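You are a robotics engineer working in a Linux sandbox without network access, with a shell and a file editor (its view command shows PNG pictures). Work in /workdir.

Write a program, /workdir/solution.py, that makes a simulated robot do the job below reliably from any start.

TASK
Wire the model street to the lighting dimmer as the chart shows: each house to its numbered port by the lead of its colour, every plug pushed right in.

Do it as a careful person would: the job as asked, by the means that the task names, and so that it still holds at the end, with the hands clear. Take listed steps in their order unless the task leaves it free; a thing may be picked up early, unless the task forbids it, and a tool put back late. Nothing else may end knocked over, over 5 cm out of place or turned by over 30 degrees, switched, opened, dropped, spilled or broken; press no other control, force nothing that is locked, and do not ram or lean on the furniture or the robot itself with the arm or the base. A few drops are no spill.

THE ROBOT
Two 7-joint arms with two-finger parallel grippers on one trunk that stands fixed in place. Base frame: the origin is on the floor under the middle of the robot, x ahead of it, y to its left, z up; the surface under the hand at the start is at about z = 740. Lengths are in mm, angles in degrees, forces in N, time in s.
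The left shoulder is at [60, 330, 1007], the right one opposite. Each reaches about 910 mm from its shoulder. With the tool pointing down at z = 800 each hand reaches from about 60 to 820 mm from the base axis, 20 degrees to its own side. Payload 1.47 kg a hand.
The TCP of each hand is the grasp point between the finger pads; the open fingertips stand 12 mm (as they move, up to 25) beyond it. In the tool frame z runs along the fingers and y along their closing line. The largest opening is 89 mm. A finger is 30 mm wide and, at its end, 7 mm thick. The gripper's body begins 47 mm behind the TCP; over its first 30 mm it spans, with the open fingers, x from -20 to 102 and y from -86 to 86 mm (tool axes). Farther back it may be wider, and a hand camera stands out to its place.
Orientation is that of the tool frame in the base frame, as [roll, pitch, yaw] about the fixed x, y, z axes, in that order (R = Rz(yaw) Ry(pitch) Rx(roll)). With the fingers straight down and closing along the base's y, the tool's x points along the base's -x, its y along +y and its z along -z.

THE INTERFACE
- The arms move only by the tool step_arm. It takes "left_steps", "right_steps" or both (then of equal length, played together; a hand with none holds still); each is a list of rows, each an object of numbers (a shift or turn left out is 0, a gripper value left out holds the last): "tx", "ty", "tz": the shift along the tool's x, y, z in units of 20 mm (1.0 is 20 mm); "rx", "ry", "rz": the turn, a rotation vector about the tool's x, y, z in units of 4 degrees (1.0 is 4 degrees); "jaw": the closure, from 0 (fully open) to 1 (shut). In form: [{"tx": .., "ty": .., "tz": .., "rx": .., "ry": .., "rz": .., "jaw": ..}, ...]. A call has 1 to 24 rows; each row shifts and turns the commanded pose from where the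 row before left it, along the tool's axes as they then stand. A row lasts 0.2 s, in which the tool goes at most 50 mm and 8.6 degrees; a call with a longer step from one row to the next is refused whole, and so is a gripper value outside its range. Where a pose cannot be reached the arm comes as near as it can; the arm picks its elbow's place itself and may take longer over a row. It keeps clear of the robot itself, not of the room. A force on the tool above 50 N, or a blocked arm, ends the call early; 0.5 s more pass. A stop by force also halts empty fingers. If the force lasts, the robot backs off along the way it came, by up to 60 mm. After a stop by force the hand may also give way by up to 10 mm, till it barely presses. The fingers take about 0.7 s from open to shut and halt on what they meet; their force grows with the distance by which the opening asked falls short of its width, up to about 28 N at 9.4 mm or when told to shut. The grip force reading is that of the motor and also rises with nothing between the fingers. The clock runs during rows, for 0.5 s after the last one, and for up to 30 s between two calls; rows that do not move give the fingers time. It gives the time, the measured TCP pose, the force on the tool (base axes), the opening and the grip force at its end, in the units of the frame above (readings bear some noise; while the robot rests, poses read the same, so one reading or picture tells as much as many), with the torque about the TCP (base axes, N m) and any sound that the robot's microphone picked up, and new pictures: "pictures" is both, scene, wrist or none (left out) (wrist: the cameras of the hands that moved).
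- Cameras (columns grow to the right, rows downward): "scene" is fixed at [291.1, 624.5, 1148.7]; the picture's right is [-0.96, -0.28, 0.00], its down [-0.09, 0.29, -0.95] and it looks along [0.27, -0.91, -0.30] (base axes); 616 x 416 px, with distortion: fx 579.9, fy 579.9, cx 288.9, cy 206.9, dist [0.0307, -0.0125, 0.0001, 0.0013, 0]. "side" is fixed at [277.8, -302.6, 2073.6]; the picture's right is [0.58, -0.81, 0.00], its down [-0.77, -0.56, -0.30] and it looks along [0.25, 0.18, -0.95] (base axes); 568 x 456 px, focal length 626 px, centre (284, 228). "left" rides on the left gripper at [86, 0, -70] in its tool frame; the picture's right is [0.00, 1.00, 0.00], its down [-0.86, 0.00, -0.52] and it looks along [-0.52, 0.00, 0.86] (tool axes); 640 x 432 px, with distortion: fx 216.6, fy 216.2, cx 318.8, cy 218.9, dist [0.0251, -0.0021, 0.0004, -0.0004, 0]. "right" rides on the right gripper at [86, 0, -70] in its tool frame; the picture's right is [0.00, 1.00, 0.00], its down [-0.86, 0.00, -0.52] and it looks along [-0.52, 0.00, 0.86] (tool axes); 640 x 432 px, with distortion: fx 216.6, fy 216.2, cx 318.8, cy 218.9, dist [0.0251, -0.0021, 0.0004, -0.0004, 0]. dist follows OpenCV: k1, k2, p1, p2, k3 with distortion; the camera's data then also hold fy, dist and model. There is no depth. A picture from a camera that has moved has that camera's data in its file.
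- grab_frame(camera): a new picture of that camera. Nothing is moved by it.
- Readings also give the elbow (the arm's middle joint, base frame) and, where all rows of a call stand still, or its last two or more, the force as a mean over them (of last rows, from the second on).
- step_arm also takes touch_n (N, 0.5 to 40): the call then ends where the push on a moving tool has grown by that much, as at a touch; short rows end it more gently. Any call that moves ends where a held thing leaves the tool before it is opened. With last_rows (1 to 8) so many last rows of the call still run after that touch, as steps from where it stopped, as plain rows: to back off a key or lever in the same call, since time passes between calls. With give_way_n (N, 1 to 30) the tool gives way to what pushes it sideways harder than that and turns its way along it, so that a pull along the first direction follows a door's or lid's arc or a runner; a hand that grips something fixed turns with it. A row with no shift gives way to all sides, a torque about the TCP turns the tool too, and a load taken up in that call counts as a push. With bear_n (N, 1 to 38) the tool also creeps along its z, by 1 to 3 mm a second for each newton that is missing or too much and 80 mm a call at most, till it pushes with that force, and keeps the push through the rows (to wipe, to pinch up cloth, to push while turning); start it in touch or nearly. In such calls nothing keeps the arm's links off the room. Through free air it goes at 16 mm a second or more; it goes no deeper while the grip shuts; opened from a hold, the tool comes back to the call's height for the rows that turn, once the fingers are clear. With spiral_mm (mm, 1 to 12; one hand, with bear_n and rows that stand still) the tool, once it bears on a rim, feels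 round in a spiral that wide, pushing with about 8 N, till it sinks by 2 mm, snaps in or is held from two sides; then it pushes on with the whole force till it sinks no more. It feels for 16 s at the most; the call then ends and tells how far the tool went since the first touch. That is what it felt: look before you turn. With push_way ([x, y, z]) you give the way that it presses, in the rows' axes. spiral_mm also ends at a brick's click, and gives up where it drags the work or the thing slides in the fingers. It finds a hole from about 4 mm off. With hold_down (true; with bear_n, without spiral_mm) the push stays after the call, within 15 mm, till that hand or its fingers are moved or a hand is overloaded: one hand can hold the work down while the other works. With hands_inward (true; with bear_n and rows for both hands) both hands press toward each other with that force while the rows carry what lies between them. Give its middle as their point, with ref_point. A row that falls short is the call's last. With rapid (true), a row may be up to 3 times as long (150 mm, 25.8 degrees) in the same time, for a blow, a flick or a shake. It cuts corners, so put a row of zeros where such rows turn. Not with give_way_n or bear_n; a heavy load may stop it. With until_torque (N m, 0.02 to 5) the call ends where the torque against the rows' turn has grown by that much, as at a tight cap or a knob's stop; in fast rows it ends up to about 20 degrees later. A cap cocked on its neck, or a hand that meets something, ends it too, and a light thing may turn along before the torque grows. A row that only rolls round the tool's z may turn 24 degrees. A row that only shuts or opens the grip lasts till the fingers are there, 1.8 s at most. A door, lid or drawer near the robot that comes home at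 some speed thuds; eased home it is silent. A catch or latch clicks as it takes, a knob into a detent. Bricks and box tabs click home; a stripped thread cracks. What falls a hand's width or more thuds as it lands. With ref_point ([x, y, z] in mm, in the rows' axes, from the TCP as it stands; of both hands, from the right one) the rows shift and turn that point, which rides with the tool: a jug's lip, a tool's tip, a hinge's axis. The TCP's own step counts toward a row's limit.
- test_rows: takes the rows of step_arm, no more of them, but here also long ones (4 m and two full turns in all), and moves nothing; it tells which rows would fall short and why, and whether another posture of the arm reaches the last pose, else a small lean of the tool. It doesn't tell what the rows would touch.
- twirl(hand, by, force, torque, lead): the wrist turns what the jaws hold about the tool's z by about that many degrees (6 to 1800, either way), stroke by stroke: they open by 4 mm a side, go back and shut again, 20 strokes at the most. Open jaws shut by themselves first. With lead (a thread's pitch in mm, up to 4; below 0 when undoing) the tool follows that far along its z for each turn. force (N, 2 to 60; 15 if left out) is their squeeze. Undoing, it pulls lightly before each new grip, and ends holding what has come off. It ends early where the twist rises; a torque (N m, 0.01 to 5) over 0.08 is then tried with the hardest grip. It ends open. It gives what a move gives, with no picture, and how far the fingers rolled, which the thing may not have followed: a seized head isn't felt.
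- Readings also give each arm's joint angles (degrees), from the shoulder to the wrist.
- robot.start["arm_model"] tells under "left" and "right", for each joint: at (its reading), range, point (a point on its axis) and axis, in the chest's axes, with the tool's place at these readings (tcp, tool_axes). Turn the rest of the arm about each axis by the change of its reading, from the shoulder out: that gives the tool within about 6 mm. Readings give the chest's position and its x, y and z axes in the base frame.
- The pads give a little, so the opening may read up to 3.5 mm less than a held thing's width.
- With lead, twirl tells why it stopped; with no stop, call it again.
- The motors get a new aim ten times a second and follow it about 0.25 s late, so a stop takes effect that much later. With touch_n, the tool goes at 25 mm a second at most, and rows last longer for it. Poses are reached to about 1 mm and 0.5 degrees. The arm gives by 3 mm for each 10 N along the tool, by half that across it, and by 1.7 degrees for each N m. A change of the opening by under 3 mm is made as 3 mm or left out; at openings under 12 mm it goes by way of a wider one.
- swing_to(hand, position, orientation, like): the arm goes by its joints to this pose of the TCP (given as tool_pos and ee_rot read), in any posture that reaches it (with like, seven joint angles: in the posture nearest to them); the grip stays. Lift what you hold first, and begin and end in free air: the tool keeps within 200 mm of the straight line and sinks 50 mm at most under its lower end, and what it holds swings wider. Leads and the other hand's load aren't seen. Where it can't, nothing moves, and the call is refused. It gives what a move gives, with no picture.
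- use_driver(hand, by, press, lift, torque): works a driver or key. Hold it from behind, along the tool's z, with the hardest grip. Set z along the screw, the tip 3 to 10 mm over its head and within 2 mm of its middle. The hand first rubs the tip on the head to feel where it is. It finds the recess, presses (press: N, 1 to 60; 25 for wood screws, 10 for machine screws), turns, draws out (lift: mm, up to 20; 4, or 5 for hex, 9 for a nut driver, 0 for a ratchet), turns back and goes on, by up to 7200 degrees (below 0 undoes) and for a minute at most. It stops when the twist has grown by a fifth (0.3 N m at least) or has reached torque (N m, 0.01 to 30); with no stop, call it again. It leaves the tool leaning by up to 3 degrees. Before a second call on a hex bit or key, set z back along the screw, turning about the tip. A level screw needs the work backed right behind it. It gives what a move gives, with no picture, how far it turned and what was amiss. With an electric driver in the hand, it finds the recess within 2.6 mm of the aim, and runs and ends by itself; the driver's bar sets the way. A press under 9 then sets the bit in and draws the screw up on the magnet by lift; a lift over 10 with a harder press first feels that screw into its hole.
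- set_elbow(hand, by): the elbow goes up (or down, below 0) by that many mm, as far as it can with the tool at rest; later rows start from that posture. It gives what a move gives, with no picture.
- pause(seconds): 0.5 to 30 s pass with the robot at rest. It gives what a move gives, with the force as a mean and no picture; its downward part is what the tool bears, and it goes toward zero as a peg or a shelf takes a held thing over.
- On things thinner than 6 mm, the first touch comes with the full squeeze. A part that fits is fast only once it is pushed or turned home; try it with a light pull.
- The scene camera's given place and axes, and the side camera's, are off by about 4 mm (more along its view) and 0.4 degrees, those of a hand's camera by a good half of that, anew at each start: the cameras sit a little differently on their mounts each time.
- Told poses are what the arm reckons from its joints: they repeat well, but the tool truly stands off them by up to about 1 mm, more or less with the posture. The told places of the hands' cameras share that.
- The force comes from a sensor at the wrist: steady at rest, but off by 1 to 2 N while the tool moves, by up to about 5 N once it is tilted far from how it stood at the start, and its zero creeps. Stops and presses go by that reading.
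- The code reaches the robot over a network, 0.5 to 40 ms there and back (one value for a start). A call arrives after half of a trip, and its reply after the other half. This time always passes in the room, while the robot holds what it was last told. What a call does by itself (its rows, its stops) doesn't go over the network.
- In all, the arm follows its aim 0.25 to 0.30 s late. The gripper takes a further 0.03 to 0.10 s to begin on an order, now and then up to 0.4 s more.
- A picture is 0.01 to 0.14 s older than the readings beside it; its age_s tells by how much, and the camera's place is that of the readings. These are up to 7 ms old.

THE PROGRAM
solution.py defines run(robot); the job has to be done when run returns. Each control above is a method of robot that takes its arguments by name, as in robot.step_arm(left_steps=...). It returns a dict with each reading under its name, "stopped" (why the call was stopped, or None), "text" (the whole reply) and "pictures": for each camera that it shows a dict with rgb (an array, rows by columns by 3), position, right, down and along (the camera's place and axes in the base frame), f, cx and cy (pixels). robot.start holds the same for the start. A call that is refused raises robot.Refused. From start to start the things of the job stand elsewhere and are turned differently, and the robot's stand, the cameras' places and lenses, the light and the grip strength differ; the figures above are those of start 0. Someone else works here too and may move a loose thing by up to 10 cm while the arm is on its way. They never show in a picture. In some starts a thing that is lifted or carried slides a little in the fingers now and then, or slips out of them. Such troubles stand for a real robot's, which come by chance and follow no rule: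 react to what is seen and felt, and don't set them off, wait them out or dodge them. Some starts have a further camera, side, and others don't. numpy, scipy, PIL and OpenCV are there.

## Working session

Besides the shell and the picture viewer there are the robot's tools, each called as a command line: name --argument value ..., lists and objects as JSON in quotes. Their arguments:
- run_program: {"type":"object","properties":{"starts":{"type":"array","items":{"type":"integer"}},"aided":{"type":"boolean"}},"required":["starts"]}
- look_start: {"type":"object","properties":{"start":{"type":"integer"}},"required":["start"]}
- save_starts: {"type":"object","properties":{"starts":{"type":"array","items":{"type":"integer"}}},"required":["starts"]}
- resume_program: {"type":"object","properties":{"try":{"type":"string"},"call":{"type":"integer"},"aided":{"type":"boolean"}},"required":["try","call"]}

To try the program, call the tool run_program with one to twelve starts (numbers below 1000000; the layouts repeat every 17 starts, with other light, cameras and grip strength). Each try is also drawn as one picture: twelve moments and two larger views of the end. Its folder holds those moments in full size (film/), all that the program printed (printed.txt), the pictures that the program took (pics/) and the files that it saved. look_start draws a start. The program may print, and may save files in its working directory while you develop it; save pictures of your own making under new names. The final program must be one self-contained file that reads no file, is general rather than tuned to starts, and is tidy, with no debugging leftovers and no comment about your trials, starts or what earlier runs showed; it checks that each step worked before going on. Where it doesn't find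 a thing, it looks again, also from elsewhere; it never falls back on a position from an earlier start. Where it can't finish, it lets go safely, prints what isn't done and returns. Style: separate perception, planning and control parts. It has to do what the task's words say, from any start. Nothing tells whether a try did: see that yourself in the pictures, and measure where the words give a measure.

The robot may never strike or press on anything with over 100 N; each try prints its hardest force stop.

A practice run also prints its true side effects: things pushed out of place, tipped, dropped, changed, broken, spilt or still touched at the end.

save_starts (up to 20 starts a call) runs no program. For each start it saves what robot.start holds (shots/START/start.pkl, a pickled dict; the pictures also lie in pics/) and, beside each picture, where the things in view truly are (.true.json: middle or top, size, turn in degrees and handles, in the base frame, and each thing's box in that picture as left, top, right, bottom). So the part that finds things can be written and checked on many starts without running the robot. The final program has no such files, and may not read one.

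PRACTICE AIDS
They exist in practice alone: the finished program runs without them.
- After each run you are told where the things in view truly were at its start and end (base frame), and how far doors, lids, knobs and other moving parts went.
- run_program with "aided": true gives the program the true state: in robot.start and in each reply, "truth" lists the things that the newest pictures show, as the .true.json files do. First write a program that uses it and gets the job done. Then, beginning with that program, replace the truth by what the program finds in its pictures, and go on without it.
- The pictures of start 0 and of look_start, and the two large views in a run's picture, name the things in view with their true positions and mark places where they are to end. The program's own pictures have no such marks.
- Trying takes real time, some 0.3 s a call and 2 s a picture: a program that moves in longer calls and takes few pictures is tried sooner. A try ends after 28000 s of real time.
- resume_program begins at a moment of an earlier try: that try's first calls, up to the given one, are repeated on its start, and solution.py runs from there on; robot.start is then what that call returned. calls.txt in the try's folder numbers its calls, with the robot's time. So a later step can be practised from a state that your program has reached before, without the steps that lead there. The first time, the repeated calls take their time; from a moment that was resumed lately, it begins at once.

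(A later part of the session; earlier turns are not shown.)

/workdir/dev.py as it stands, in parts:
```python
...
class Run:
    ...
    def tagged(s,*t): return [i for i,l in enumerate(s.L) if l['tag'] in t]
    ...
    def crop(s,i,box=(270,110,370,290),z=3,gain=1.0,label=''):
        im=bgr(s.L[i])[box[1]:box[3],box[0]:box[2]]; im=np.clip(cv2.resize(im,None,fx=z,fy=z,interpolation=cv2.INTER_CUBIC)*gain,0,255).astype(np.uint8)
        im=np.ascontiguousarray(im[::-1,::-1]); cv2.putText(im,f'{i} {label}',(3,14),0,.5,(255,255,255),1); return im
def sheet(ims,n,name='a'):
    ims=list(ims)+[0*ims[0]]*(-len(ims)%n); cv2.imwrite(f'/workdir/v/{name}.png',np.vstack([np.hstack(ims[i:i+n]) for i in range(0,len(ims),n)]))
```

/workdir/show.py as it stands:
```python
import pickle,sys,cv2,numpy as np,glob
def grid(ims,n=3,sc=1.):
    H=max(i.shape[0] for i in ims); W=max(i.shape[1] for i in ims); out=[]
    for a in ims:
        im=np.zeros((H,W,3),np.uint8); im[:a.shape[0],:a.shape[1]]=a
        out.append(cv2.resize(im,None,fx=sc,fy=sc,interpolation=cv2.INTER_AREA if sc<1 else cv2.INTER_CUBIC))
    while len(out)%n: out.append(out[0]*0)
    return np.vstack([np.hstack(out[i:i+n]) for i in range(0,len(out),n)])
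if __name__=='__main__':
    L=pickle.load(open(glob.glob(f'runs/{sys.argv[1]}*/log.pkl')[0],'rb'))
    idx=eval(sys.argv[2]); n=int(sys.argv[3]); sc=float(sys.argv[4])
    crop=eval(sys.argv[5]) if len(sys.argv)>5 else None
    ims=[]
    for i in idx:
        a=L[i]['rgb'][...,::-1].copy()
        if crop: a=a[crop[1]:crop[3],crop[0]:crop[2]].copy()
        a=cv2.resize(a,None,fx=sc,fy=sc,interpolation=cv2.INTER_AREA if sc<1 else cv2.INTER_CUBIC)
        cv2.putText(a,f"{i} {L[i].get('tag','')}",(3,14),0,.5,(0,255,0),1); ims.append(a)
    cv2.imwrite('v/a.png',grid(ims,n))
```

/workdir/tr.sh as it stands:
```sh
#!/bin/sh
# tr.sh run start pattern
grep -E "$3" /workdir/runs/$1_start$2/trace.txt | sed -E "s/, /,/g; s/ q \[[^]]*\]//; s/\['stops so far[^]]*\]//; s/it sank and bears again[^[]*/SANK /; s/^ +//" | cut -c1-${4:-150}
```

```bash
cd /workdir; ./tr.sh 013 10 "choose_plug|>>|pick_up|press|free_spot|go_to_plug \[" 170 | head -40; grep -n "caught" runs/013_start10/trace.txt
```

```text
# choose_plug [green[536.1,-82.7,746.0] h-106 q0.99,G[530.8,-72.8,767.8,-106.4,0.0,20.0] o18 w12 touch firm c2.7]
# go_to_plug [green->[569.8,-55.4,773.2],0,106.22]
# pick_up [-8.0,24.1,0.0]
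# press True
# choose_plug [yellow[554.8,-169.5,746.0] h82 q0.84,G[539.8,-169.5,771.5,-7.9,12.0,0.0] o33 w26 touch loose c9.1]
# go_to_plug [None,0,0]
>> Trying again: the fingers are empty.
# choose_plug [blue[514.9,-227.7,746.0] h87 q0.99,G[510.7,-240.5,766.8,87.3,0.0,-10.0] o18 w12 touch firm c3.1]
# go_to_plug [blue->[568.9,-297.3,773.6],0,-87.43]
# pick_up [-12.7,21.6,0.0]
# press True
# choose_plug [yellow[505.6,-159.6,746.0] h79 q0.94,G[500.5,-166.8,766.8,79.3,0.0,-10.0] o18 w12 touch firm c0.7]
# go_to_plug [yellow->[570.0,4.5,773.2],0,280.45]
# pick_up [-8.5,21.7,0.0]
# press True
# choose_plug [yellow[561.5,-220.7,746.0] h85 q0.88,G[543.5,-221.3,770.9,-4.6,12.0,0.0] o33 w26 touch loose c11.4]
# go_to_plug [None,0,0]
>> Trying again: the fingers are empty.
# choose_plug [yellow[559.7,-228.5,746.0] h76 q0.88,G[541.4,-228.7,770.9,-5.7,12.0,0.0] o33 w26 touch loose c11.6]
# go_to_plug [None,0,0]
# pick_up [-12.2,29.4,0.0]
# free_spot [473.6,-197.6,740.0]
# choose_plug [green[493.3,-68.9,746.0] h-107 q0.99,G[495.6,-61.2,769.5,-106.8,0.0,0.0] o18 w12 high firm c1.9]
# go_to_plug [green->[568.8,-347.3,773.6],-10,106.65]
# pick_up [-8.1,22.8,0.0]
# press True
# choose_plug [yellow[489.8,-206.1,746.0] h97 q0.75,G[490.7,-214.1,769.5,97.1,0.0,0.0] o18 w12 high firm c4.2]
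# go_to_plug [yellow->[569.0,-197.2,773.6],0,-97.18]
# pick_up [-7.9,20.8,0.0]
# press True
# choose_plug [blue[455.7,-243.4,746.0] h42 q0.85,G[449.7,-248.7,769.5,41.8,0.0,0.0] o24 w12 high firm c3.8]
# go_to_plug [blue->[569.6,-115.3,773.2],10,-42.03]
# pick_up [-6.9,24.3,0.0]
# free_spot [400.0,-229.8,740.0]
>> Trying again: the cord has caught on something.
# choose_plug [red[447.3,-127.3,746.0] h-102 q0.82,G[449.0,-119.4,769.5,-102.1,0.0,0.0] o24 w12 high firm c3.9]
# go_to_plug [red->[570.2,64.4,773.2],0,101.93]
# pick_up [-8.4,24.7,0.0]
# free_spot [431.3,-76.3,740.0]
>> Trying again: the cord has caught on something.
265:>> Trying again: the cord has caught on something.
289:>> Trying again: the cord has caught on something.
```

View /workdir/runs/013_start10/film.png

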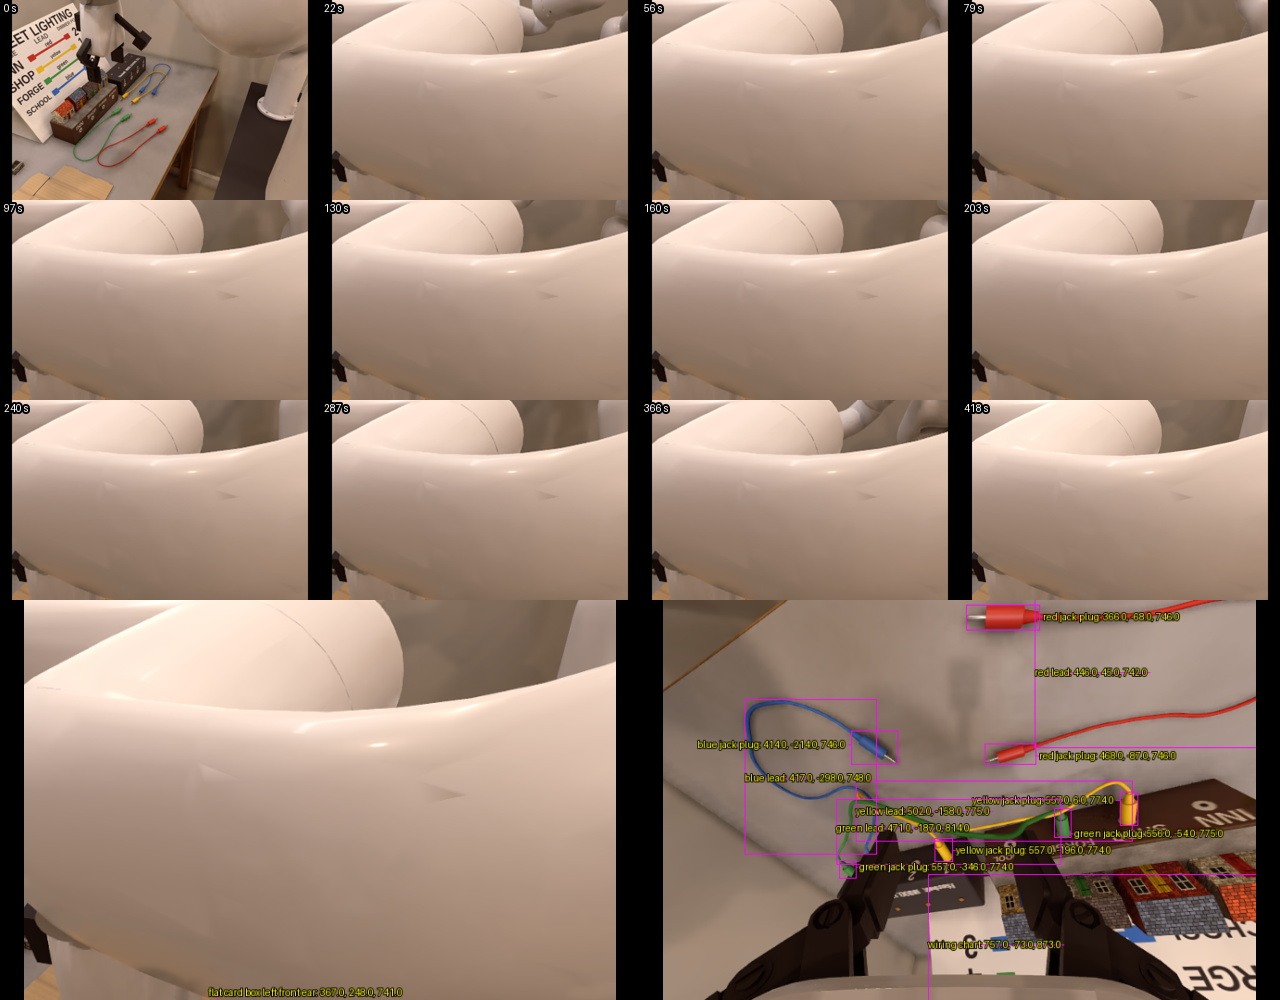

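```bash
cd /workdir; cat > sh.py <<'E'
from dev import *
# sh.py run start tag|indices [first] [count]
R=Run(sys.argv[1],sys.argv[2]); a=sys.argv[3]
I=[int(x) for x in a.split(',')] if a[0].isdigit() else R.tagged(*a.split(','))
if len(sys.argv)>4: I=I[int(sys.argv[4]):int(sys.argv[4])+int(sys.argv[5])]
def box(i): return (110,20,530,280) if R.L[i]['tag'] not in('plug_in','check_hold') else (180,130,460,330)
n=3 if len(I)>4 else 2
sheet([cv2.resize(R.crop(i,box(i),2,1.15,R.L[i]['tag']),(1500//n,930//n),interpolation=cv2.INTER_AREA) for i in I],n)
E
python3 sh.py 013 10 survey,look_closely,plug_in 15 15; sed -n '246,296p' runs/013_start10/trace.txt | grep -v "^# survey" | sed -E "s/, /,/g; s/ q \[[^]]*\]//; s/^ +//" | cut -c1-140
```

```text
# choose_plug [blue[455.7,-243.4,746.0] h42 q0.85,G[449.7,-248.7,769.5,41.8,0.0,0.0] o24 w12 high firm c3.8]
. go_to_plug 343.6 [449.5,-248.1,945.3,42.1,-0.1,-0.1] F [0,0,0] g 0.0 op 88.7  
. go_to_plug 345.2 [450.0,-248.5,844.8,41.8,0.1,0.1] F [0,0,0] g 0.1 op 88.7  
# go_to_plug [blue->[569.6,-115.3,773.2],10,-42.03]
pic 27 look_closely
# look_closely [blue[458.3,-241.8,746.0] h44 q0.69]
. grip 346.4 [450.0,-248.6,844.8,41.8,0.1,0.1] F [0,0,0] g 0.1 op 24.5  
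. grip 348.0 [452.4,-247.8,782.8,43.5,-0.0,0.1] F [0,0,0] g 0.0 op 24.5  
. grip 350.2 [453.1,-246.8,770.1,44.0,-0.0,-0.0] F [0,-1,2] g 0.6 op 24.5  
. grip 352.3 [453.4,-246.7,770.3,44.0,-0.0,-0.1] F [-1,-1,5] g 26.2 op 12.1  
. carry 354.6 [426.1,-273.6,771.4,44.1,0.3,-0.2] F [3,2,2] g 27.6 op 12.4  
. carry 357.8 [424.4,-273.7,830.0,44.2,-0.1,-0.0] F [3,2,-2] g 27.8 op 12.4  
# pick_up [-6.9,24.3,0.0]
. carry 361.1 [440.0,-209.8,824.2,25.6,-0.4,4.4] F [0,0,1] g 27.8 op 12.1  the held thing left the tool; the commanded pose is now the 
# free_spot [400.0,-229.8,740.0]
. lay_down 365.5 [399.6,-229.7,780.3,25.7,0.1,0.3] F [0,0,0] g 22.0 op 0.0  
. lay_down 366.7 [400.3,-229.5,776.6,25.7,-0.0,-0.2] F [0,0,1] g 22.2 op 0.0 TOUCH 
. lay_down 367.7 [400.7,-229.7,777.5,25.7,0.1,-0.2] F [-1,-1,3] g 0.1 op 11.6  
>> Trying again: the cord has caught on something.
. rise 368.7 [400.1,-230.3,849.4,25.7,-0.0,0.1] F [0,0,0] g 0.1 op 12.1  
. rise 369.8 [400.8,-229.1,945.0,25.6,-0.2,0.1] F [0,0,0] g 0.2 op 88.4  
. travel 375.2 [422.7,-182.2,946.6,-155.8,-0.2,0.3] F [0,0,0] g 0.2 op 88.4  
. travel 380.2 [441.5,-142.2,949.7,0.1,0.3,-0.1] F [-1,0,0] g 0.0 op 88.4  
pic 28 survey
# choose_plug [red[447.3,-127.3,746.0] h-102 q0.82,G[449.0,-119.4,769.5,-102.1,0.0,0.0] o24 w12 high firm c3.9]
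. go_to_plug 385.2 [449.1,-119.5,944.6,-102.4,0.1,-0.2] F [0,0,0] g 0.1 op 88.4  
. go_to_plug 386.8 [448.3,-119.3,844.2,-101.9,-0.0,0.0] F [0,0,0] g 0.0 op 88.4  
# go_to_plug [red->[570.2,64.4,773.2],0,101.93]
pic 29 look_closely
# look_closely [red[447.2,-126.9,746.0] h-103 q0.98]
. grip 388.1 [448.4,-119.3,844.3,-101.9,-0.0,0.0] F [0,0,0] g 0.1 op 24.5  
. grip 389.6 [448.8,-118.9,783.3,-102.9,0.1,-0.1] F [-1,0,0] g 0.0 op 24.5  
. grip 391.8 [448.8,-119.0,770.0,-102.4,-0.0,-0.1] F [0,0,1] g 0.1 op 24.5  
. grip 393.1 [449.2,-118.7,770.7,-102.4,-0.0,-0.1] F [0,0,2] g 28.3 op 12.4  
. carry 396.3 [449.5,-118.0,829.2,-102.4,-0.2,0.1] F [2,2,-1] g 27.8 op 12.1  
# pick_up [-8.4,24.7,0.0]
. carry 397.7 [451.3,-96.3,827.1,-90.3,-0.0,0.0] F [0,0,0] g 27.6 op 12.1  the held thing left the tool; the commanded pose is now the 
# free_spot [431.3,-76.3,740.0]
. lay_down 401.6 [432.0,-76.6,780.2,-90.5,-0.1,0.2] F [2,0,1] g 28.2 op 12.1  
. lay_down 403.3 [434.6,-75.1,772.2,-90.4,-0.2,0.6] F [4,0,1] g 28.0 op 2.4 TOUCH 
. lay_down 405.1 [435.5,-75.7,772.9,-90.5,-0.2,0.6] F [0,0,1] g 0.1 op 13.9  
>> Trying again: the cord has caught on something.
. rise 406.3 [435.9,-77.5,847.7,-90.6,0.2,-0.4] F [11,1,-7] g 5.6 op 16.0  
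. rise 408.6 [436.5,-83.9,894.2,-91.4,1.9,-3.5] F [12,3,-20] g 1.9 op 66.0  the force on the tool passed its limit at 71 N (the reading 
. travel 410.7 [442.2,-106.1,891.1,-64.5,2.5,-4.3] F [14,5,-20] g 3.6 op 66.5  the force on the tool passed its limit at 56 N (the reading 
>> Trying again: the arm did not get to where it should.
. travel 412.0 [446.6,-116.2,887.5,-48.5,3.0,-4.8] F [16,6,-22] g 4.7 op 66.8  the force on the tool passed its limit at 60 N (the reading 
>> Trying again: the arm did not get to where it should.
. travel 413.3 [450.0,-121.0,886.8,-40.3,3.6,-4.6] F [18,8,-24] g 3.8 op 66.8  the force on the tool passed its limit at 64 N (the reading 
```

View /workdir/v/a.png

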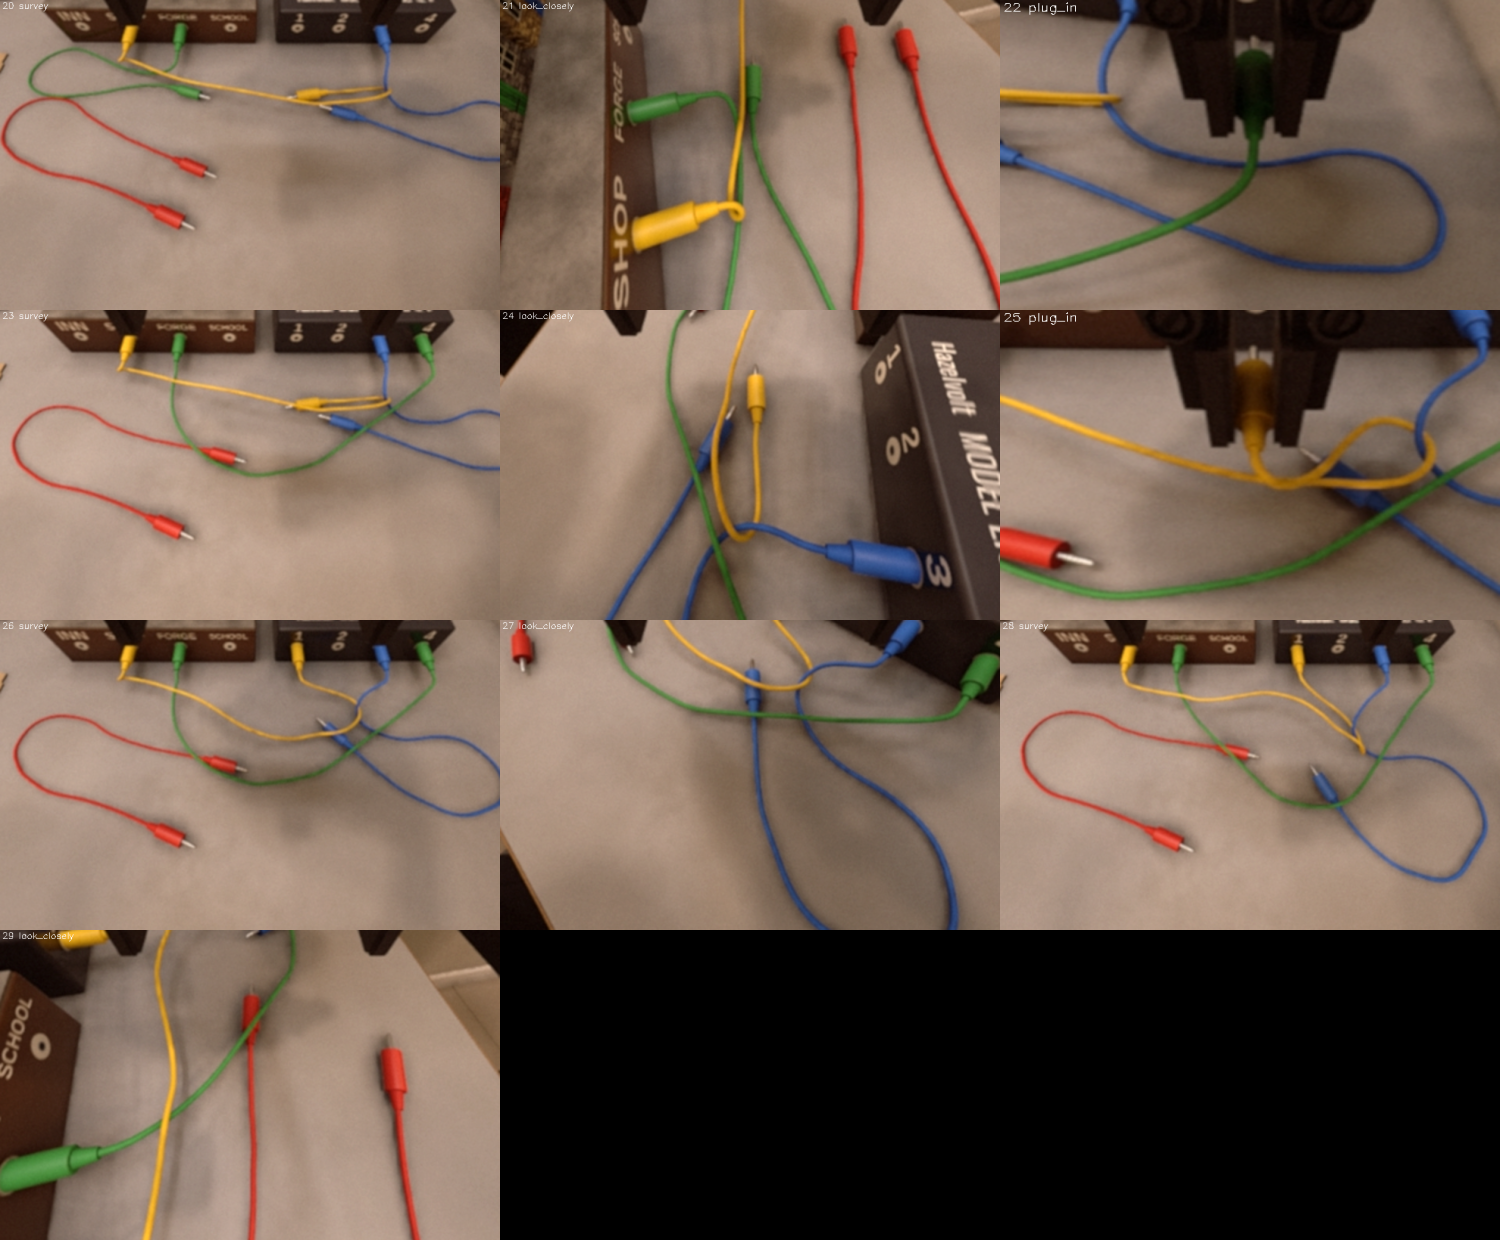

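```bash
cd /workdir; for s in 0 1 7 10; do echo "== $s"; grep -v "^# survey" runs/013_start$s/trace.txt | grep -B9 -E "are empty|landed" | grep -E "look_closely \[|grip|carry|>>|pic" | sed -E "s/, /,/g; s/ q \[[^]]*\]//; s/^ +//" | cut -c1-125 | awk '/>>/{print b4; print b3; print b2; print b1; print; b1=b2=b3=b4=""; next} /look_closely \[/{b4=$0;next} /pic/{print;next} {b3=b2;b2=b1;b1=$0}' | grep -v '^$' | cut -c1-110; done
```

```text
== 0
pic 7 look_closely
# look_closely [yellow[647.0,-268.0,746.0] h67 q0.99]
. grip 61.5 [632.8,-266.6,786.2,-15.2,12.1,0.2] F [0,0,0] g 0.0 op 32.9  
. grip 63.9 [636.1,-267.6,772.0,-15.2,12.2,0.2] F [0,0,1] g 0.1 op 32.9 TOUCH 
. grip 65.5 [636.3,-268.5,774.0,-15.2,12.6,-0.3] F [-2,-2,4] g 21.9 op 0.0  
>> Trying again: the fingers are empty.
pic 15 look_closely
# look_closely [yellow[594.1,-229.9,746.0] h79 q0.90]
. grip 163.6 [591.4,-239.3,844.4,82.6,0.1,0.0] F [0,0,0] g 0.1 op 23.6  
. grip 165.1 [592.8,-236.9,783.3,79.0,-0.3,-0.2] F [0,0,0] g 0.0 op 23.6  
. grip 166.7 [592.9,-238.7,777.4,79.0,0.1,0.0] F [0,0,0] g 0.1 op 23.6 TOUCH 
>> Trying again: the fingers landed on something.
pic 39 look_closely
# look_closely [yellow[595.3,-270.4,746.0] h70 q0.64]
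. grip 468.0 [593.0,-277.6,783.8,70.3,0.1,0.1] F [0,0,0] g 0.3 op 24.5  
. grip 470.3 [593.5,-278.1,772.5,70.3,0.1,0.0] F [0,0,2] g 0.4 op 24.8 TOUCH 
. grip 471.9 [594.1,-278.7,773.7,70.3,0.2,-0.2] F [0,-1,3] g 27.9 op 1.9  
>> Trying again: the fingers are empty.
== 1
pic 7 look_closely
# look_closely [yellow[599.8,-167.6,746.0] h124 q0.98]
. grip 57.0 [585.0,-175.9,770.1,25.6,12.1,0.1] F [0,0,0] g 0.1 op 32.6 TOUCH 
. grip 58.3 [585.8,-175.7,773.0,25.6,12.5,0.0] F [-1,0,5] g 28.3 op 24.5  
. carry 59.3 [584.5,-174.5,777.7,25.8,13.0,0.0] F [0,0,-1] g 21.6 op 0.0  the held thing left the tool; the co
>> Trying again: the fingers are empty.
pic 18 look_closely
# look_closely [yellow[610.6,-168.4,746.0] h35 q0.98]
. grip 230.0 [587.8,-170.9,769.1,35.2,0.1,-24.9] F [0,-1,0] g 0.0 op 18.4 TOUCH 
. grip 231.4 [587.9,-170.9,769.2,35.2,0.2,-24.8] F [-1,0,2] g 27.4 op 11.6  
. carry 235.1 [554.2,-157.5,828.8,35.1,-0.3,0.0] F [0,0,0] g 28.5 op 0.7  
>> Trying again: the fingers are empty.
== 7
pic 20 look_closely
# look_closely [yellow[580.1,-319.3,746.0] h48 q0.99]
. grip 273.6 [574.6,-325.5,783.1,47.9,-0.0,-0.1] F [0,0,0] g 0.1 op 24.4  
. grip 275.6 [575.7,-326.0,775.1,47.8,0.2,-0.5] F [1,-1,1] g 0.8 op 24.8 TOUCH 
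. grip 277.2 [575.1,-324.8,776.3,47.8,0.2,0.1] F [0,0,4] g 22.0 op 0.0  
>> Trying again: the fingers are empty.
pic 25 look_closely
# look_closely [yellow[582.3,-279.4,746.0] h48 q1.00]
. grip 364.4 [577.6,-285.6,783.1,47.8,-0.1,-0.4] F [0,0,0] g 0.1 op 23.7  
. grip 366.5 [577.8,-285.4,773.7,47.8,0.2,0.0] F [0,0,1] g 0.7 op 24.1 TOUCH 
. grip 372.5 [579.3,-285.4,776.7,47.7,0.4,-0.4] F [0,-1,6] g 12.3 op 3.0  
>> Trying again: the fingers are empty.
== 10
pic 9 look_closely
# look_closely [yellow[555.7,-168.3,746.0] h81 q0.98]
. grip 95.9 [542.0,-168.6,771.6,-8.6,11.8,0.2] F [0,0,1] g 0.3 op 33.2 TOUCH 
. grip 97.4 [542.2,-168.2,772.9,-8.6,12.1,0.1] F [-1,0,4] g 27.8 op 25.7  
. carry 101.4 [503.7,-167.1,829.1,-8.6,-0.2,0.0] F [0,0,0] g 22.6 op 0.0  the held thing left the tool; the co
>> Trying again: the fingers are empty.
pic 17 look_closely
# look_closely [yellow[562.0,-220.0,746.0] h84 q0.94]
. grip 210.3 [543.9,-222.6,771.2,1.5,12.3,0.2] F [0,0,0] g 0.0 op 32.8 TOUCH 
. grip 211.7 [543.9,-222.1,772.4,1.5,12.4,0.2] F [-1,0,3] g 28.3 op 26.0  
. carry 212.6 [540.4,-222.8,780.0,1.5,12.2,0.2] F [0,0,0] g 23.0 op 0.0  the held thing left the tool; the com
>> Trying again: the fingers are empty.
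```

```bash
cd /workdir; python3 sh.py 013 0 survey,look_closely 0 12; ./tr.sh 013 0 "choose_plug|>>|look_closely \[|free_spot" 150 | head -24
```

```text
# choose_plug [yellow[644.9,-267.9,746.0] h65 q0.93,G[632.3,-276.5,767.8,65.5,0.0,-20.0] o18 w12 touch firm c3.4]
# look_closely [yellow[647.0,-269.3,746.0] h68 q0.98]
# look_closely [yellow[647.0,-268.0,746.0] h67 q0.99]
>> Trying again: the fingers are empty.
# choose_plug [green[632.7,-172.1,746.0] h-87 q0.99,G[624.4,-164.5,767.8,-87.5,0.0,20.0] o18 w12 touch firm c2.1]
# look_closely [green[634.8,-171.7,746.0] h-87 q1.00]
# choose_plug [yellow[644.9,-275.7,746.0] h68 q0.90,G[632.7,-284.7,767.8,67.7,0.0,-20.0] o18 w12 touch firm c3.7]
# look_closely [yellow[647.6,-276.7,746.0] h70 q0.98]
# look_closely [yellow[647.3,-275.7,746.0] h69 q0.98]
# free_spot [592.5,-212.9,740.0]
# choose_plug [yellow[591.7,-231.4,746.0] h83 q0.60,G[590.7,-239.3,769.5,82.9,0.0,0.0] o24 w12 high firm c1.5]
# look_closely [yellow[594.1,-229.9,746.0] h79 q0.90]
>> Trying again: the fingers landed on something.
# choose_plug [green[587.6,-165.8,746.0] h-90 q1.00,G[587.6,-157.8,764.9,-89.5,0.0,0.0] o24 w12 touch firm c0.0]
# look_closely [green[588.3,-165.7,746.0] h-91 q1.00]
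# choose_plug [blue[525.2,-146.1,746.0] h109 q1.00,G[527.8,-153.6,769.5,108.9,0.0,0.0] o24 w12 high firm c1.5]
# look_closely [blue[525.8,-146.2,746.0] h109 q0.99]
# choose_plug [yellow[584.6,-286.8,746.0] h85 q0.56,G[583.8,-294.8,769.5,84.5,0.0,0.0] o24 w12 high firm c2.1]
>> Trying again: the yellow plug is no longer where it was.
# choose_plug [yellow[584.8,-286.1,746.0] h84 q0.57,G[583.9,-294.0,769.5,83.9,0.0,0.0] o24 w12 high firm c2.2]
>> Trying again: the yellow plug is no longer where it was.
# choose_plug [red[488.5,-76.1,746.0] h-112 q0.99,G[491.5,-68.7,764.9,-112.0,0.0,0.0] o24 w12 touch firm c0.0]
# look_closely [red[488.9,-75.9,746.0] h-112 q1.00]
# choose_plug [yellow[584.0,-293.8,746.0] h-101 q0.72,G[585.6,-285.9,769.5,-101.3,0.0,0.0] o24 w12 high firm c2.1]
```

View /workdir/v/a.png

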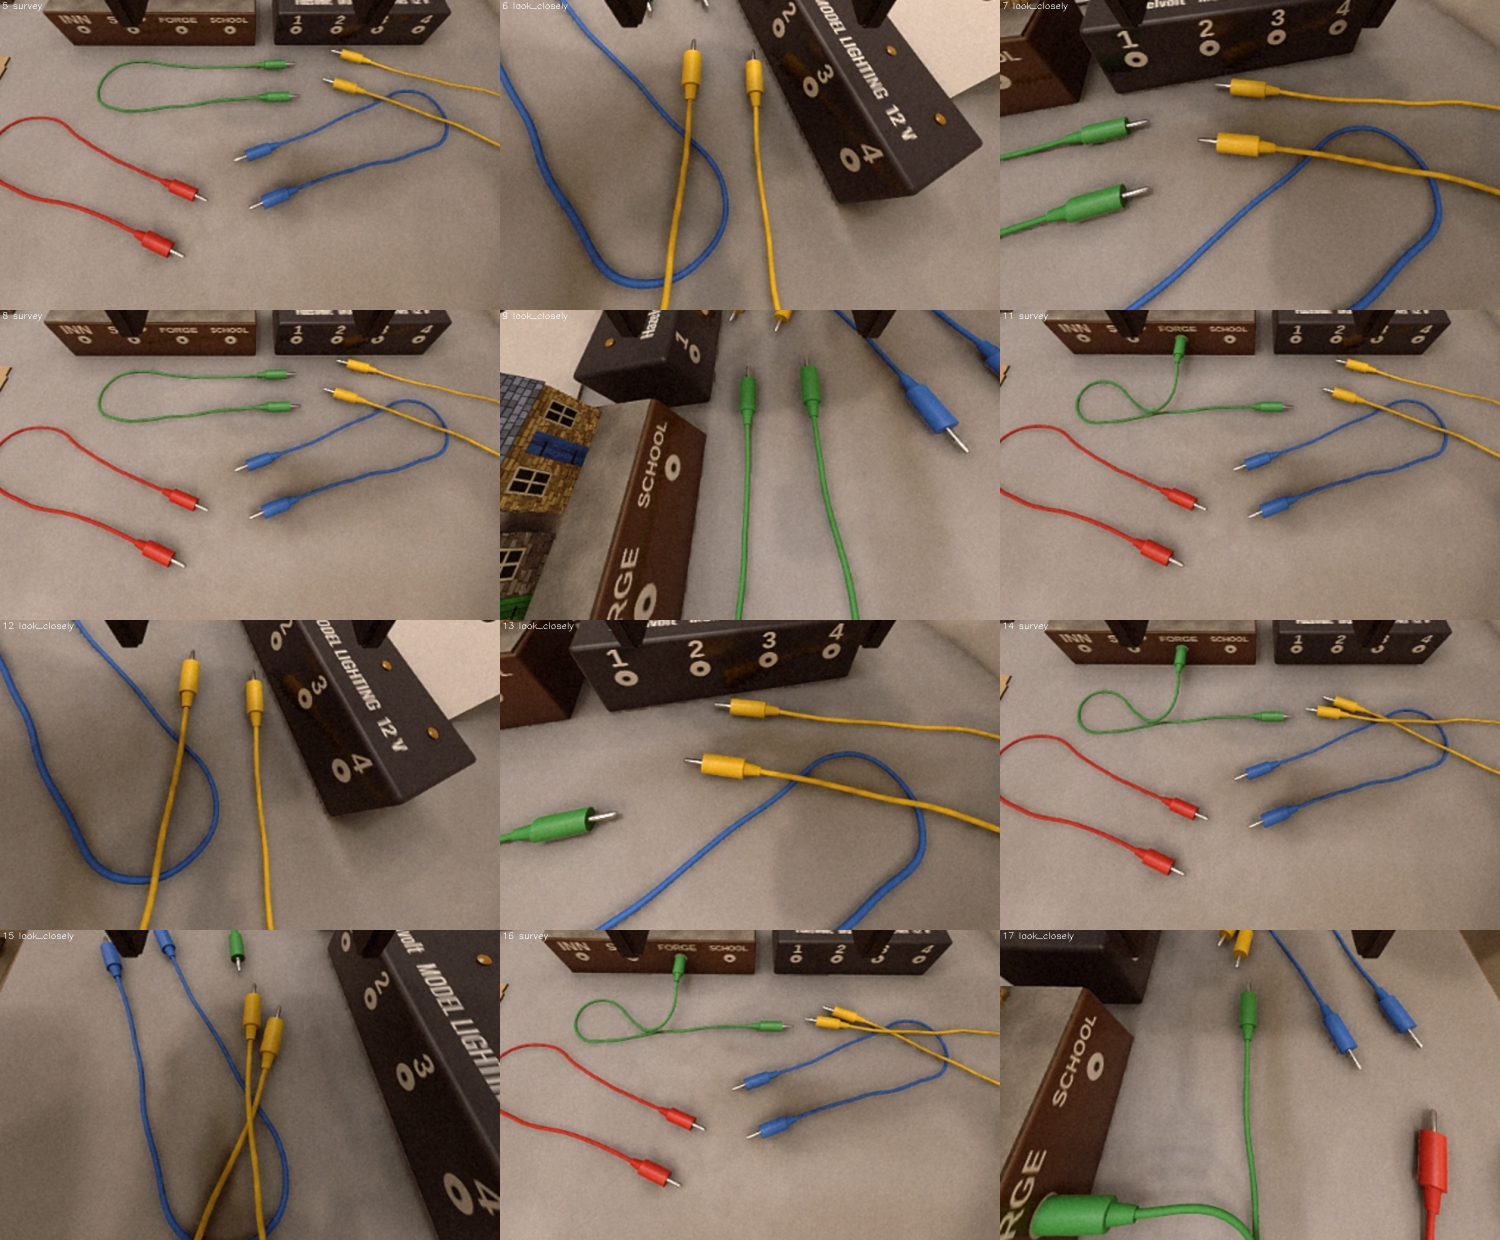

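```bash
cd /workdir && ls && wc -l src/*.py && cat mk.sh && cat src/a_head.py src/b1_view.py
```

```text
__pycache__
dev.py
e1.py
e10.py
e2.py
e3.py
e4.py
e5.py
e6.py
e7.py
e8.py
fcal.py
geo.py
kin.py
lay.py
lst.py
mk.sh
pics
runs
sh.py
sheet.py
sheet2.py
shots
show.py
solution.py
src
start0
t.py
tr.sh
v
x1.py
xlib.py
  137 src/a_head.py
  131 src/b1_view.py
   88 src/b2_sockets.py
  122 src/b3_chart.py
  158 src/b4_plugs.py
   83 src/c1_arm.py
  109 src/c2_room.py
  145 src/c3_grasps.py
   79 src/d1_hand.py
  139 src/d2_moves.py
  212 src/e1_job.py
   69 src/z_debug.py
 1472 total
#!/bin/sh
# mk.sh [final]
cd /workdir
if [ "$1" = final ]; then cat src/[a-y]*.py > solution.py; else cat src/*.py > solution.py; fi
python3 -m py_compile solution.py && (python3 -m pyflakes solution.py 2>/dev/null; true)
"""Wire the model street to the lighting dimmer as the chart shows.

The right hand does the work and its camera does all the looking; the left hand is parked.
It finds the two rows of sockets, reads the chart against their labels, and then takes one
plug after the other from the table and pushes it home, looking afresh before each.

Parts: geometry, perception, planning, control, the job.
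Lengths are in mm and angles in degrees, in the base frame unless said otherwise.
A pose is [x, y, z, heading, pitch, lean]; see `orientation`.
"""
import itertools
from dataclasses import dataclass, field
from functools import cached_property

import cv2
import numpy as np
from scipy.ndimage import gaussian_filter, map_coordinates, maximum_filter
from scipy.optimize import least_squares
from scipy.spatial.transform import Rotation

# ======================================================================================
# Geometry
# ======================================================================================

TABLE_Z = 740.0
UP = np.array([0.0, 0.0, 1.0])
FINGERS_DOWN = np.diag([-1.0, 1.0, -1.0])

FULL_OPENING = 88.7
FINGER_HALF_WIDTH = 15.0
FINGER_THICKNESS = 7.0

# A jack plug along its own axis, from its middle: boot, body, pin.
BOOT_END, BODY_BACK, BODY_FRONT, PIN_TIP = -25.0, -15.0, 11.0, 25.0
BODY_RADIUS, PIN_RADIUS, CORD_RADIUS = 6.0, 1.75, 2.0
BOOT_RADII = (2.6, 3.6)

RING_RADIUS, HOLE_RADIUS = 7.0, 2.3


def unit(vector):
    return vector / np.linalg.norm(vector, axis=-1, keepdims=True)


def wrap(angle):
    return (angle + 180.0) % 360.0 - 180.0


def direction(heading, tilt=0.0):
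    heading, tilt = np.radians(heading), np.radians(tilt)
    return np.array([np.cos(heading) * np.cos(tilt), np.sin(heading) * np.cos(tilt), np.sin(tilt)])


def heading_of(vector):
    return float(np.degrees(np.arctan2(vector[1], vector[0])))


def orientation(pose):
    """The tool's axes at a pose, or at many.

    With all angles 0 the fingers point down and the tool's front (its -x, away from the
    camera) looks along the base's x. Heading turns the front about the vertical, pitch swings
    the fingers forward, and lean tips the wrist to the right.
    """
    angles = np.asarray(pose, float)[..., 3:] * [1, -1, 1]
    turns = Rotation.from_euler("ZYX", angles.reshape(-1, 3), degrees=True).as_matrix()
    return (turns @ FINGERS_DOWN).reshape(angles.shape[:-1] + (3, 3))


def make_pose(position, heading=0.0, pitch=0.0, lean=0.0):
    return np.array([*position, heading, pitch, lean], float)


def pose_from_axes(position, axes):
    angles = Rotation.from_matrix(axes @ FINGERS_DOWN).as_euler("ZYX", degrees=True)
    return make_pose(position, *(angles * [1, -1, 1]))


def shifted(pose, shift):
    return pose + [*shift, 0, 0, 0]


def backed_off(pose, distance):
    """The pose drawn back along the fingers."""
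    return shifted(pose, -distance * orientation(pose)[:, 2])


def densify(waypoints, stride, turn=7.5):
    """Poses through the waypoints, at most stride mm and turn degrees apart."""
    poses = [waypoints[0]]
    for a, b in zip(waypoints, waypoints[1:]):
        count = max(1, np.linalg.norm((b - a)[:3]) / stride, np.linalg.norm((b - a)[3:]) / turn)
        poses.extend(np.linspace(a, b, int(np.ceil(count)) + 1)[1:])
    return np.array(poses)


def fingertip_depth(opening):
    """How far the fingertips stand beyond the TCP: they swing on an arc as they close."""
    return np.sqrt(55.0 ** 2 - (opening / 2 - 8.9) ** 2) - 30.04


def box_corners(xs, ys, zs):
    return np.array(list(itertools.product(xs, ys, zs)), float)


@dataclass
class Plug:
    colour: str
    centre: np.ndarray
    heading: float      # where the pin points
    tilt: float = 0.0   # pin up
    quality: float = 0.0

    @property
    def axis(self):
        return direction(self.heading, self.tilt)

    def point(self, along):
        return self.centre + np.multiply.outer(along, self.axis)


@dataclass
class Socket:
    centre: np.ndarray
    heading: float      # the way in

    @property
    def inward(self):
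        return direction(self.heading)

    @property
    def left(self):
        return direction(self.heading + 90)


class Trouble(Exception):
    """A step did not work out."""


# ======================================================================================
# Perception
# ======================================================================================

CAMERA_MOUNT = np.array([85.5, 0.0, -70.0])  # tool frame, before calibration

# Hue, its leeway, and the saturation at which a pixel counts as half covered.
LEAD_COLOURS = {"red": (2, 13, 0.34), "yellow": (53, 17, 0.45), "green": (125, 40, 0.21), "blue": (220, 35, 0.32)}


class View:
    """A picture of the hand camera, with the pose and the opening at which it was taken."""

    def __init__(self, picture, tcp, tool, opening, mount, white=(1.0, 1.0, 1.0)):
        self.rgb = picture["rgb"].astype(np.float32) / np.asarray(white, np.float32)
        self.tcp, self.tool, self.opening = tcp, tool, opening
        self.position = tcp + tool @ mount
        self.axes = np.array([picture["right"], picture["down"], picture["along"]], float).T
        self.focal = np.array([picture["f"], picture.get("fy", picture["f"])])
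        self.middle = np.array([picture["cx"], picture["cy"]])
        self.distortion = np.array(picture.get("dist", np.zeros(5)), float)
        self.grey = self.rgb.mean(2)
        self.clear = self._clear_of_gripper()

    def from_tool(self, points):
        return np.asarray(points) @ self.tool.T + self.tcp

    def depth(self, points):
        return (np.asarray(points) - self.position) @ self.axes[:, 2]

    def project(self, points):
        local = (np.asarray(points, float) - self.position) @ self.axes
        x, y = np.moveaxis(np.clip(local[..., :2] / np.maximum(local[..., 2:], 1.0), -2.5, 2.5), -1, 0)
        k1, k2, p1, p2, k3 = self.distortion
        r2 = x * x + y * y
        radial = 1 + r2 * (k1 + r2 * (k2 + r2 * k3))
        u = x * radial + 2 * p1 * x * y + p2 * (r2 + 2 * x * x)
        v = y * radial + p1 * (r2 + 2 * y * y) + 2 * p2 * x * y
        return np.stack([u, v], -1) * self.focal + self.middle

    def sample(self, layer, points, outside=0.0):
        """A layer of this picture, read off where the points appear."""
        pixels = self.project(points).astype(np.float32)
        grid = pixels.reshape(-1, pixels.shape[-2], 2)
        values = cv2.remap(layer, grid, None, cv2.INTER_LINEAR, borderValue=(outside,) * 4)
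        return values.reshape(pixels.shape[:-1] + layer.shape[2:])

    def colour_cover(self, colour, darkest=0.3):
        """How far each pixel is covered by a lead's colour, from 0 to 1."""
        middle, leeway, half = LEAD_COLOURS[colour]
        hue, saturation, value = cv2.split(cv2.cvtColor(self.rgb, cv2.COLOR_RGB2HSV))
        lit = np.clip(2.5 * saturation * value / darkest - 0.8, 0, 1) * np.clip(2 * value / darkest - 2, 0, 1)
        near_hue = np.clip((leeway - np.abs(wrap(hue - middle))) / 6 + 0.5, 0, 1)
        return self.clear * lit * near_hue * np.clip(saturation / half - 0.5, 0, 1)

    @cached_property
    def colours(self):
        return {colour: self.colour_cover(colour) for colour in LEAD_COLOURS}

    def other_colours(self, colour):
        return np.max([cover for name, cover in self.colours.items() if name != colour], 0)

    def _clear_of_gripper(self):
        """1 where the picture shows the room, 0 where the gripper is in the way."""
        clear = np.ones(self.grey.shape, np.float32)
        half, tip = self.opening / 2, fingertip_depth(self.opening)
        parts = [box_corners((-20, 31), (-60, 60), (-75, -45))]
        for side in (-1, 1):
            def across(*offsets):
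                return side * (half + np.array(offsets))
            parts += [box_corners((-15, 15), across(0, FINGER_THICKNESS), (tip, tip - 45)),
                      box_corners((-15, 15), across(0, 13.5), (tip - 13, tip - 45)),
                      np.vstack([box_corners((-9, 9), across(0, 22), (tip - 33, tip - 50)),
                                 box_corners((-9, 9), across(10, 54), (-38, -55))])]
        for corners in parts:
            outline = cv2.convexHull(np.round(self.project(self.from_tool(corners))).astype(np.int32))
            cv2.fillConvexPoly(clear, outline, 0.0)
        return clear


def table_white(view, sockets):
    """The colour of the grey table before the sockets; later pictures are divided by it."""
    points = np.array([[s.centre - d * s.inward for d in range(20, 150, 5)] for s in sockets])
    points[..., 2] = TABLE_Z
    return np.median(view.sample(view.rgb, points)[view.sample(view.clear, points) > 0.5], 0)


def fingertip_edges():
    """Points on the open fingertips' outline, with the edge's way and the way out (tool frame)."""
    edges = []
    for s in (-1, 1):
        edges += [((15, s * 51.7, 9.75), (15, s * 51.7, 0.75), (0, s, 0)),
                  ((15, s * 47.35, 11.75), (15, s * 50.5, 11.75), (0, 0, 1)),
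                  ((11, s * 44.35, 12.06), (-10, s * 44.35, 12.06), (0, -s, 0)),
                  ((-14.5, s * 44.35, 9.0), (-14.5, s * 44.35, -4.0), (0, -s, 0))]
    start, end, outward = np.array(edges, float).transpose(1, 0, 2)
    return (np.linspace(start, end, 8).reshape(-1, 3), np.tile(unit(end - start), (8, 1)), np.tile(outward, (8, 1)))


def find_edges(view, points, along, outward, reach):
    """The nearest dark-to-light edge across each model edge: pixels, normals, and which were seen."""
    pixels = view.project(points)
    normals = unit((view.project(points + 0.1 * along) - pixels)[:, ::-1] * [1, -1])
    normals *= np.sign(((view.project(points + 0.1 * outward) - pixels) * normals).sum(1))[:, None]
    steps = np.arange(-reach - 1, reach + 1.01, 0.125)
    probes = pixels[:, None] + steps[:, None] * normals[:, None]
    profile = map_coordinates(gaussian_filter(view.grey, 0.7), [probes[..., 1], probes[..., 0]], order=3)
    rise = profile[:, 16:] - profile[:, :-16]
    best, rows = rise.argmax(1), np.arange(len(rise))
    dark_side, level = profile[rows, np.maximum(best - 4, 0)], np.median(view.grey)
    seen = (rise[rows, best] > 0.14 * level) & (dark_side < 0.5 * level) & (best > 0) & (best < rise.shape[1] - 1)
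    return pixels + normals * steps[best + 8, None], normals, seen


def calibrate_mount(views):
    """The camera's true place on the hand, from where the open fingertips appear."""
    points, along, outward = fingertip_edges()
    offset = np.zeros(3)
    for reach in (8, 5, 2.5, 2):
        found = [find_edges(view, view.from_tool(points - offset), along @ view.tool.T, outward @ view.tool.T, reach)
                 for view in views]

        def misfit(trial):
            gaps = [((view.project(view.from_tool(points - trial)) - pixels) * normals).sum(1)[seen]
                    for view, (pixels, normals, seen) in zip(views, found)]
            return np.concatenate(gaps + [0.1 * trial])

        offset = least_squares(misfit, offset, loss="soft_l1", f_scale=0.3).x
    return CAMERA_MOUNT + offset
```

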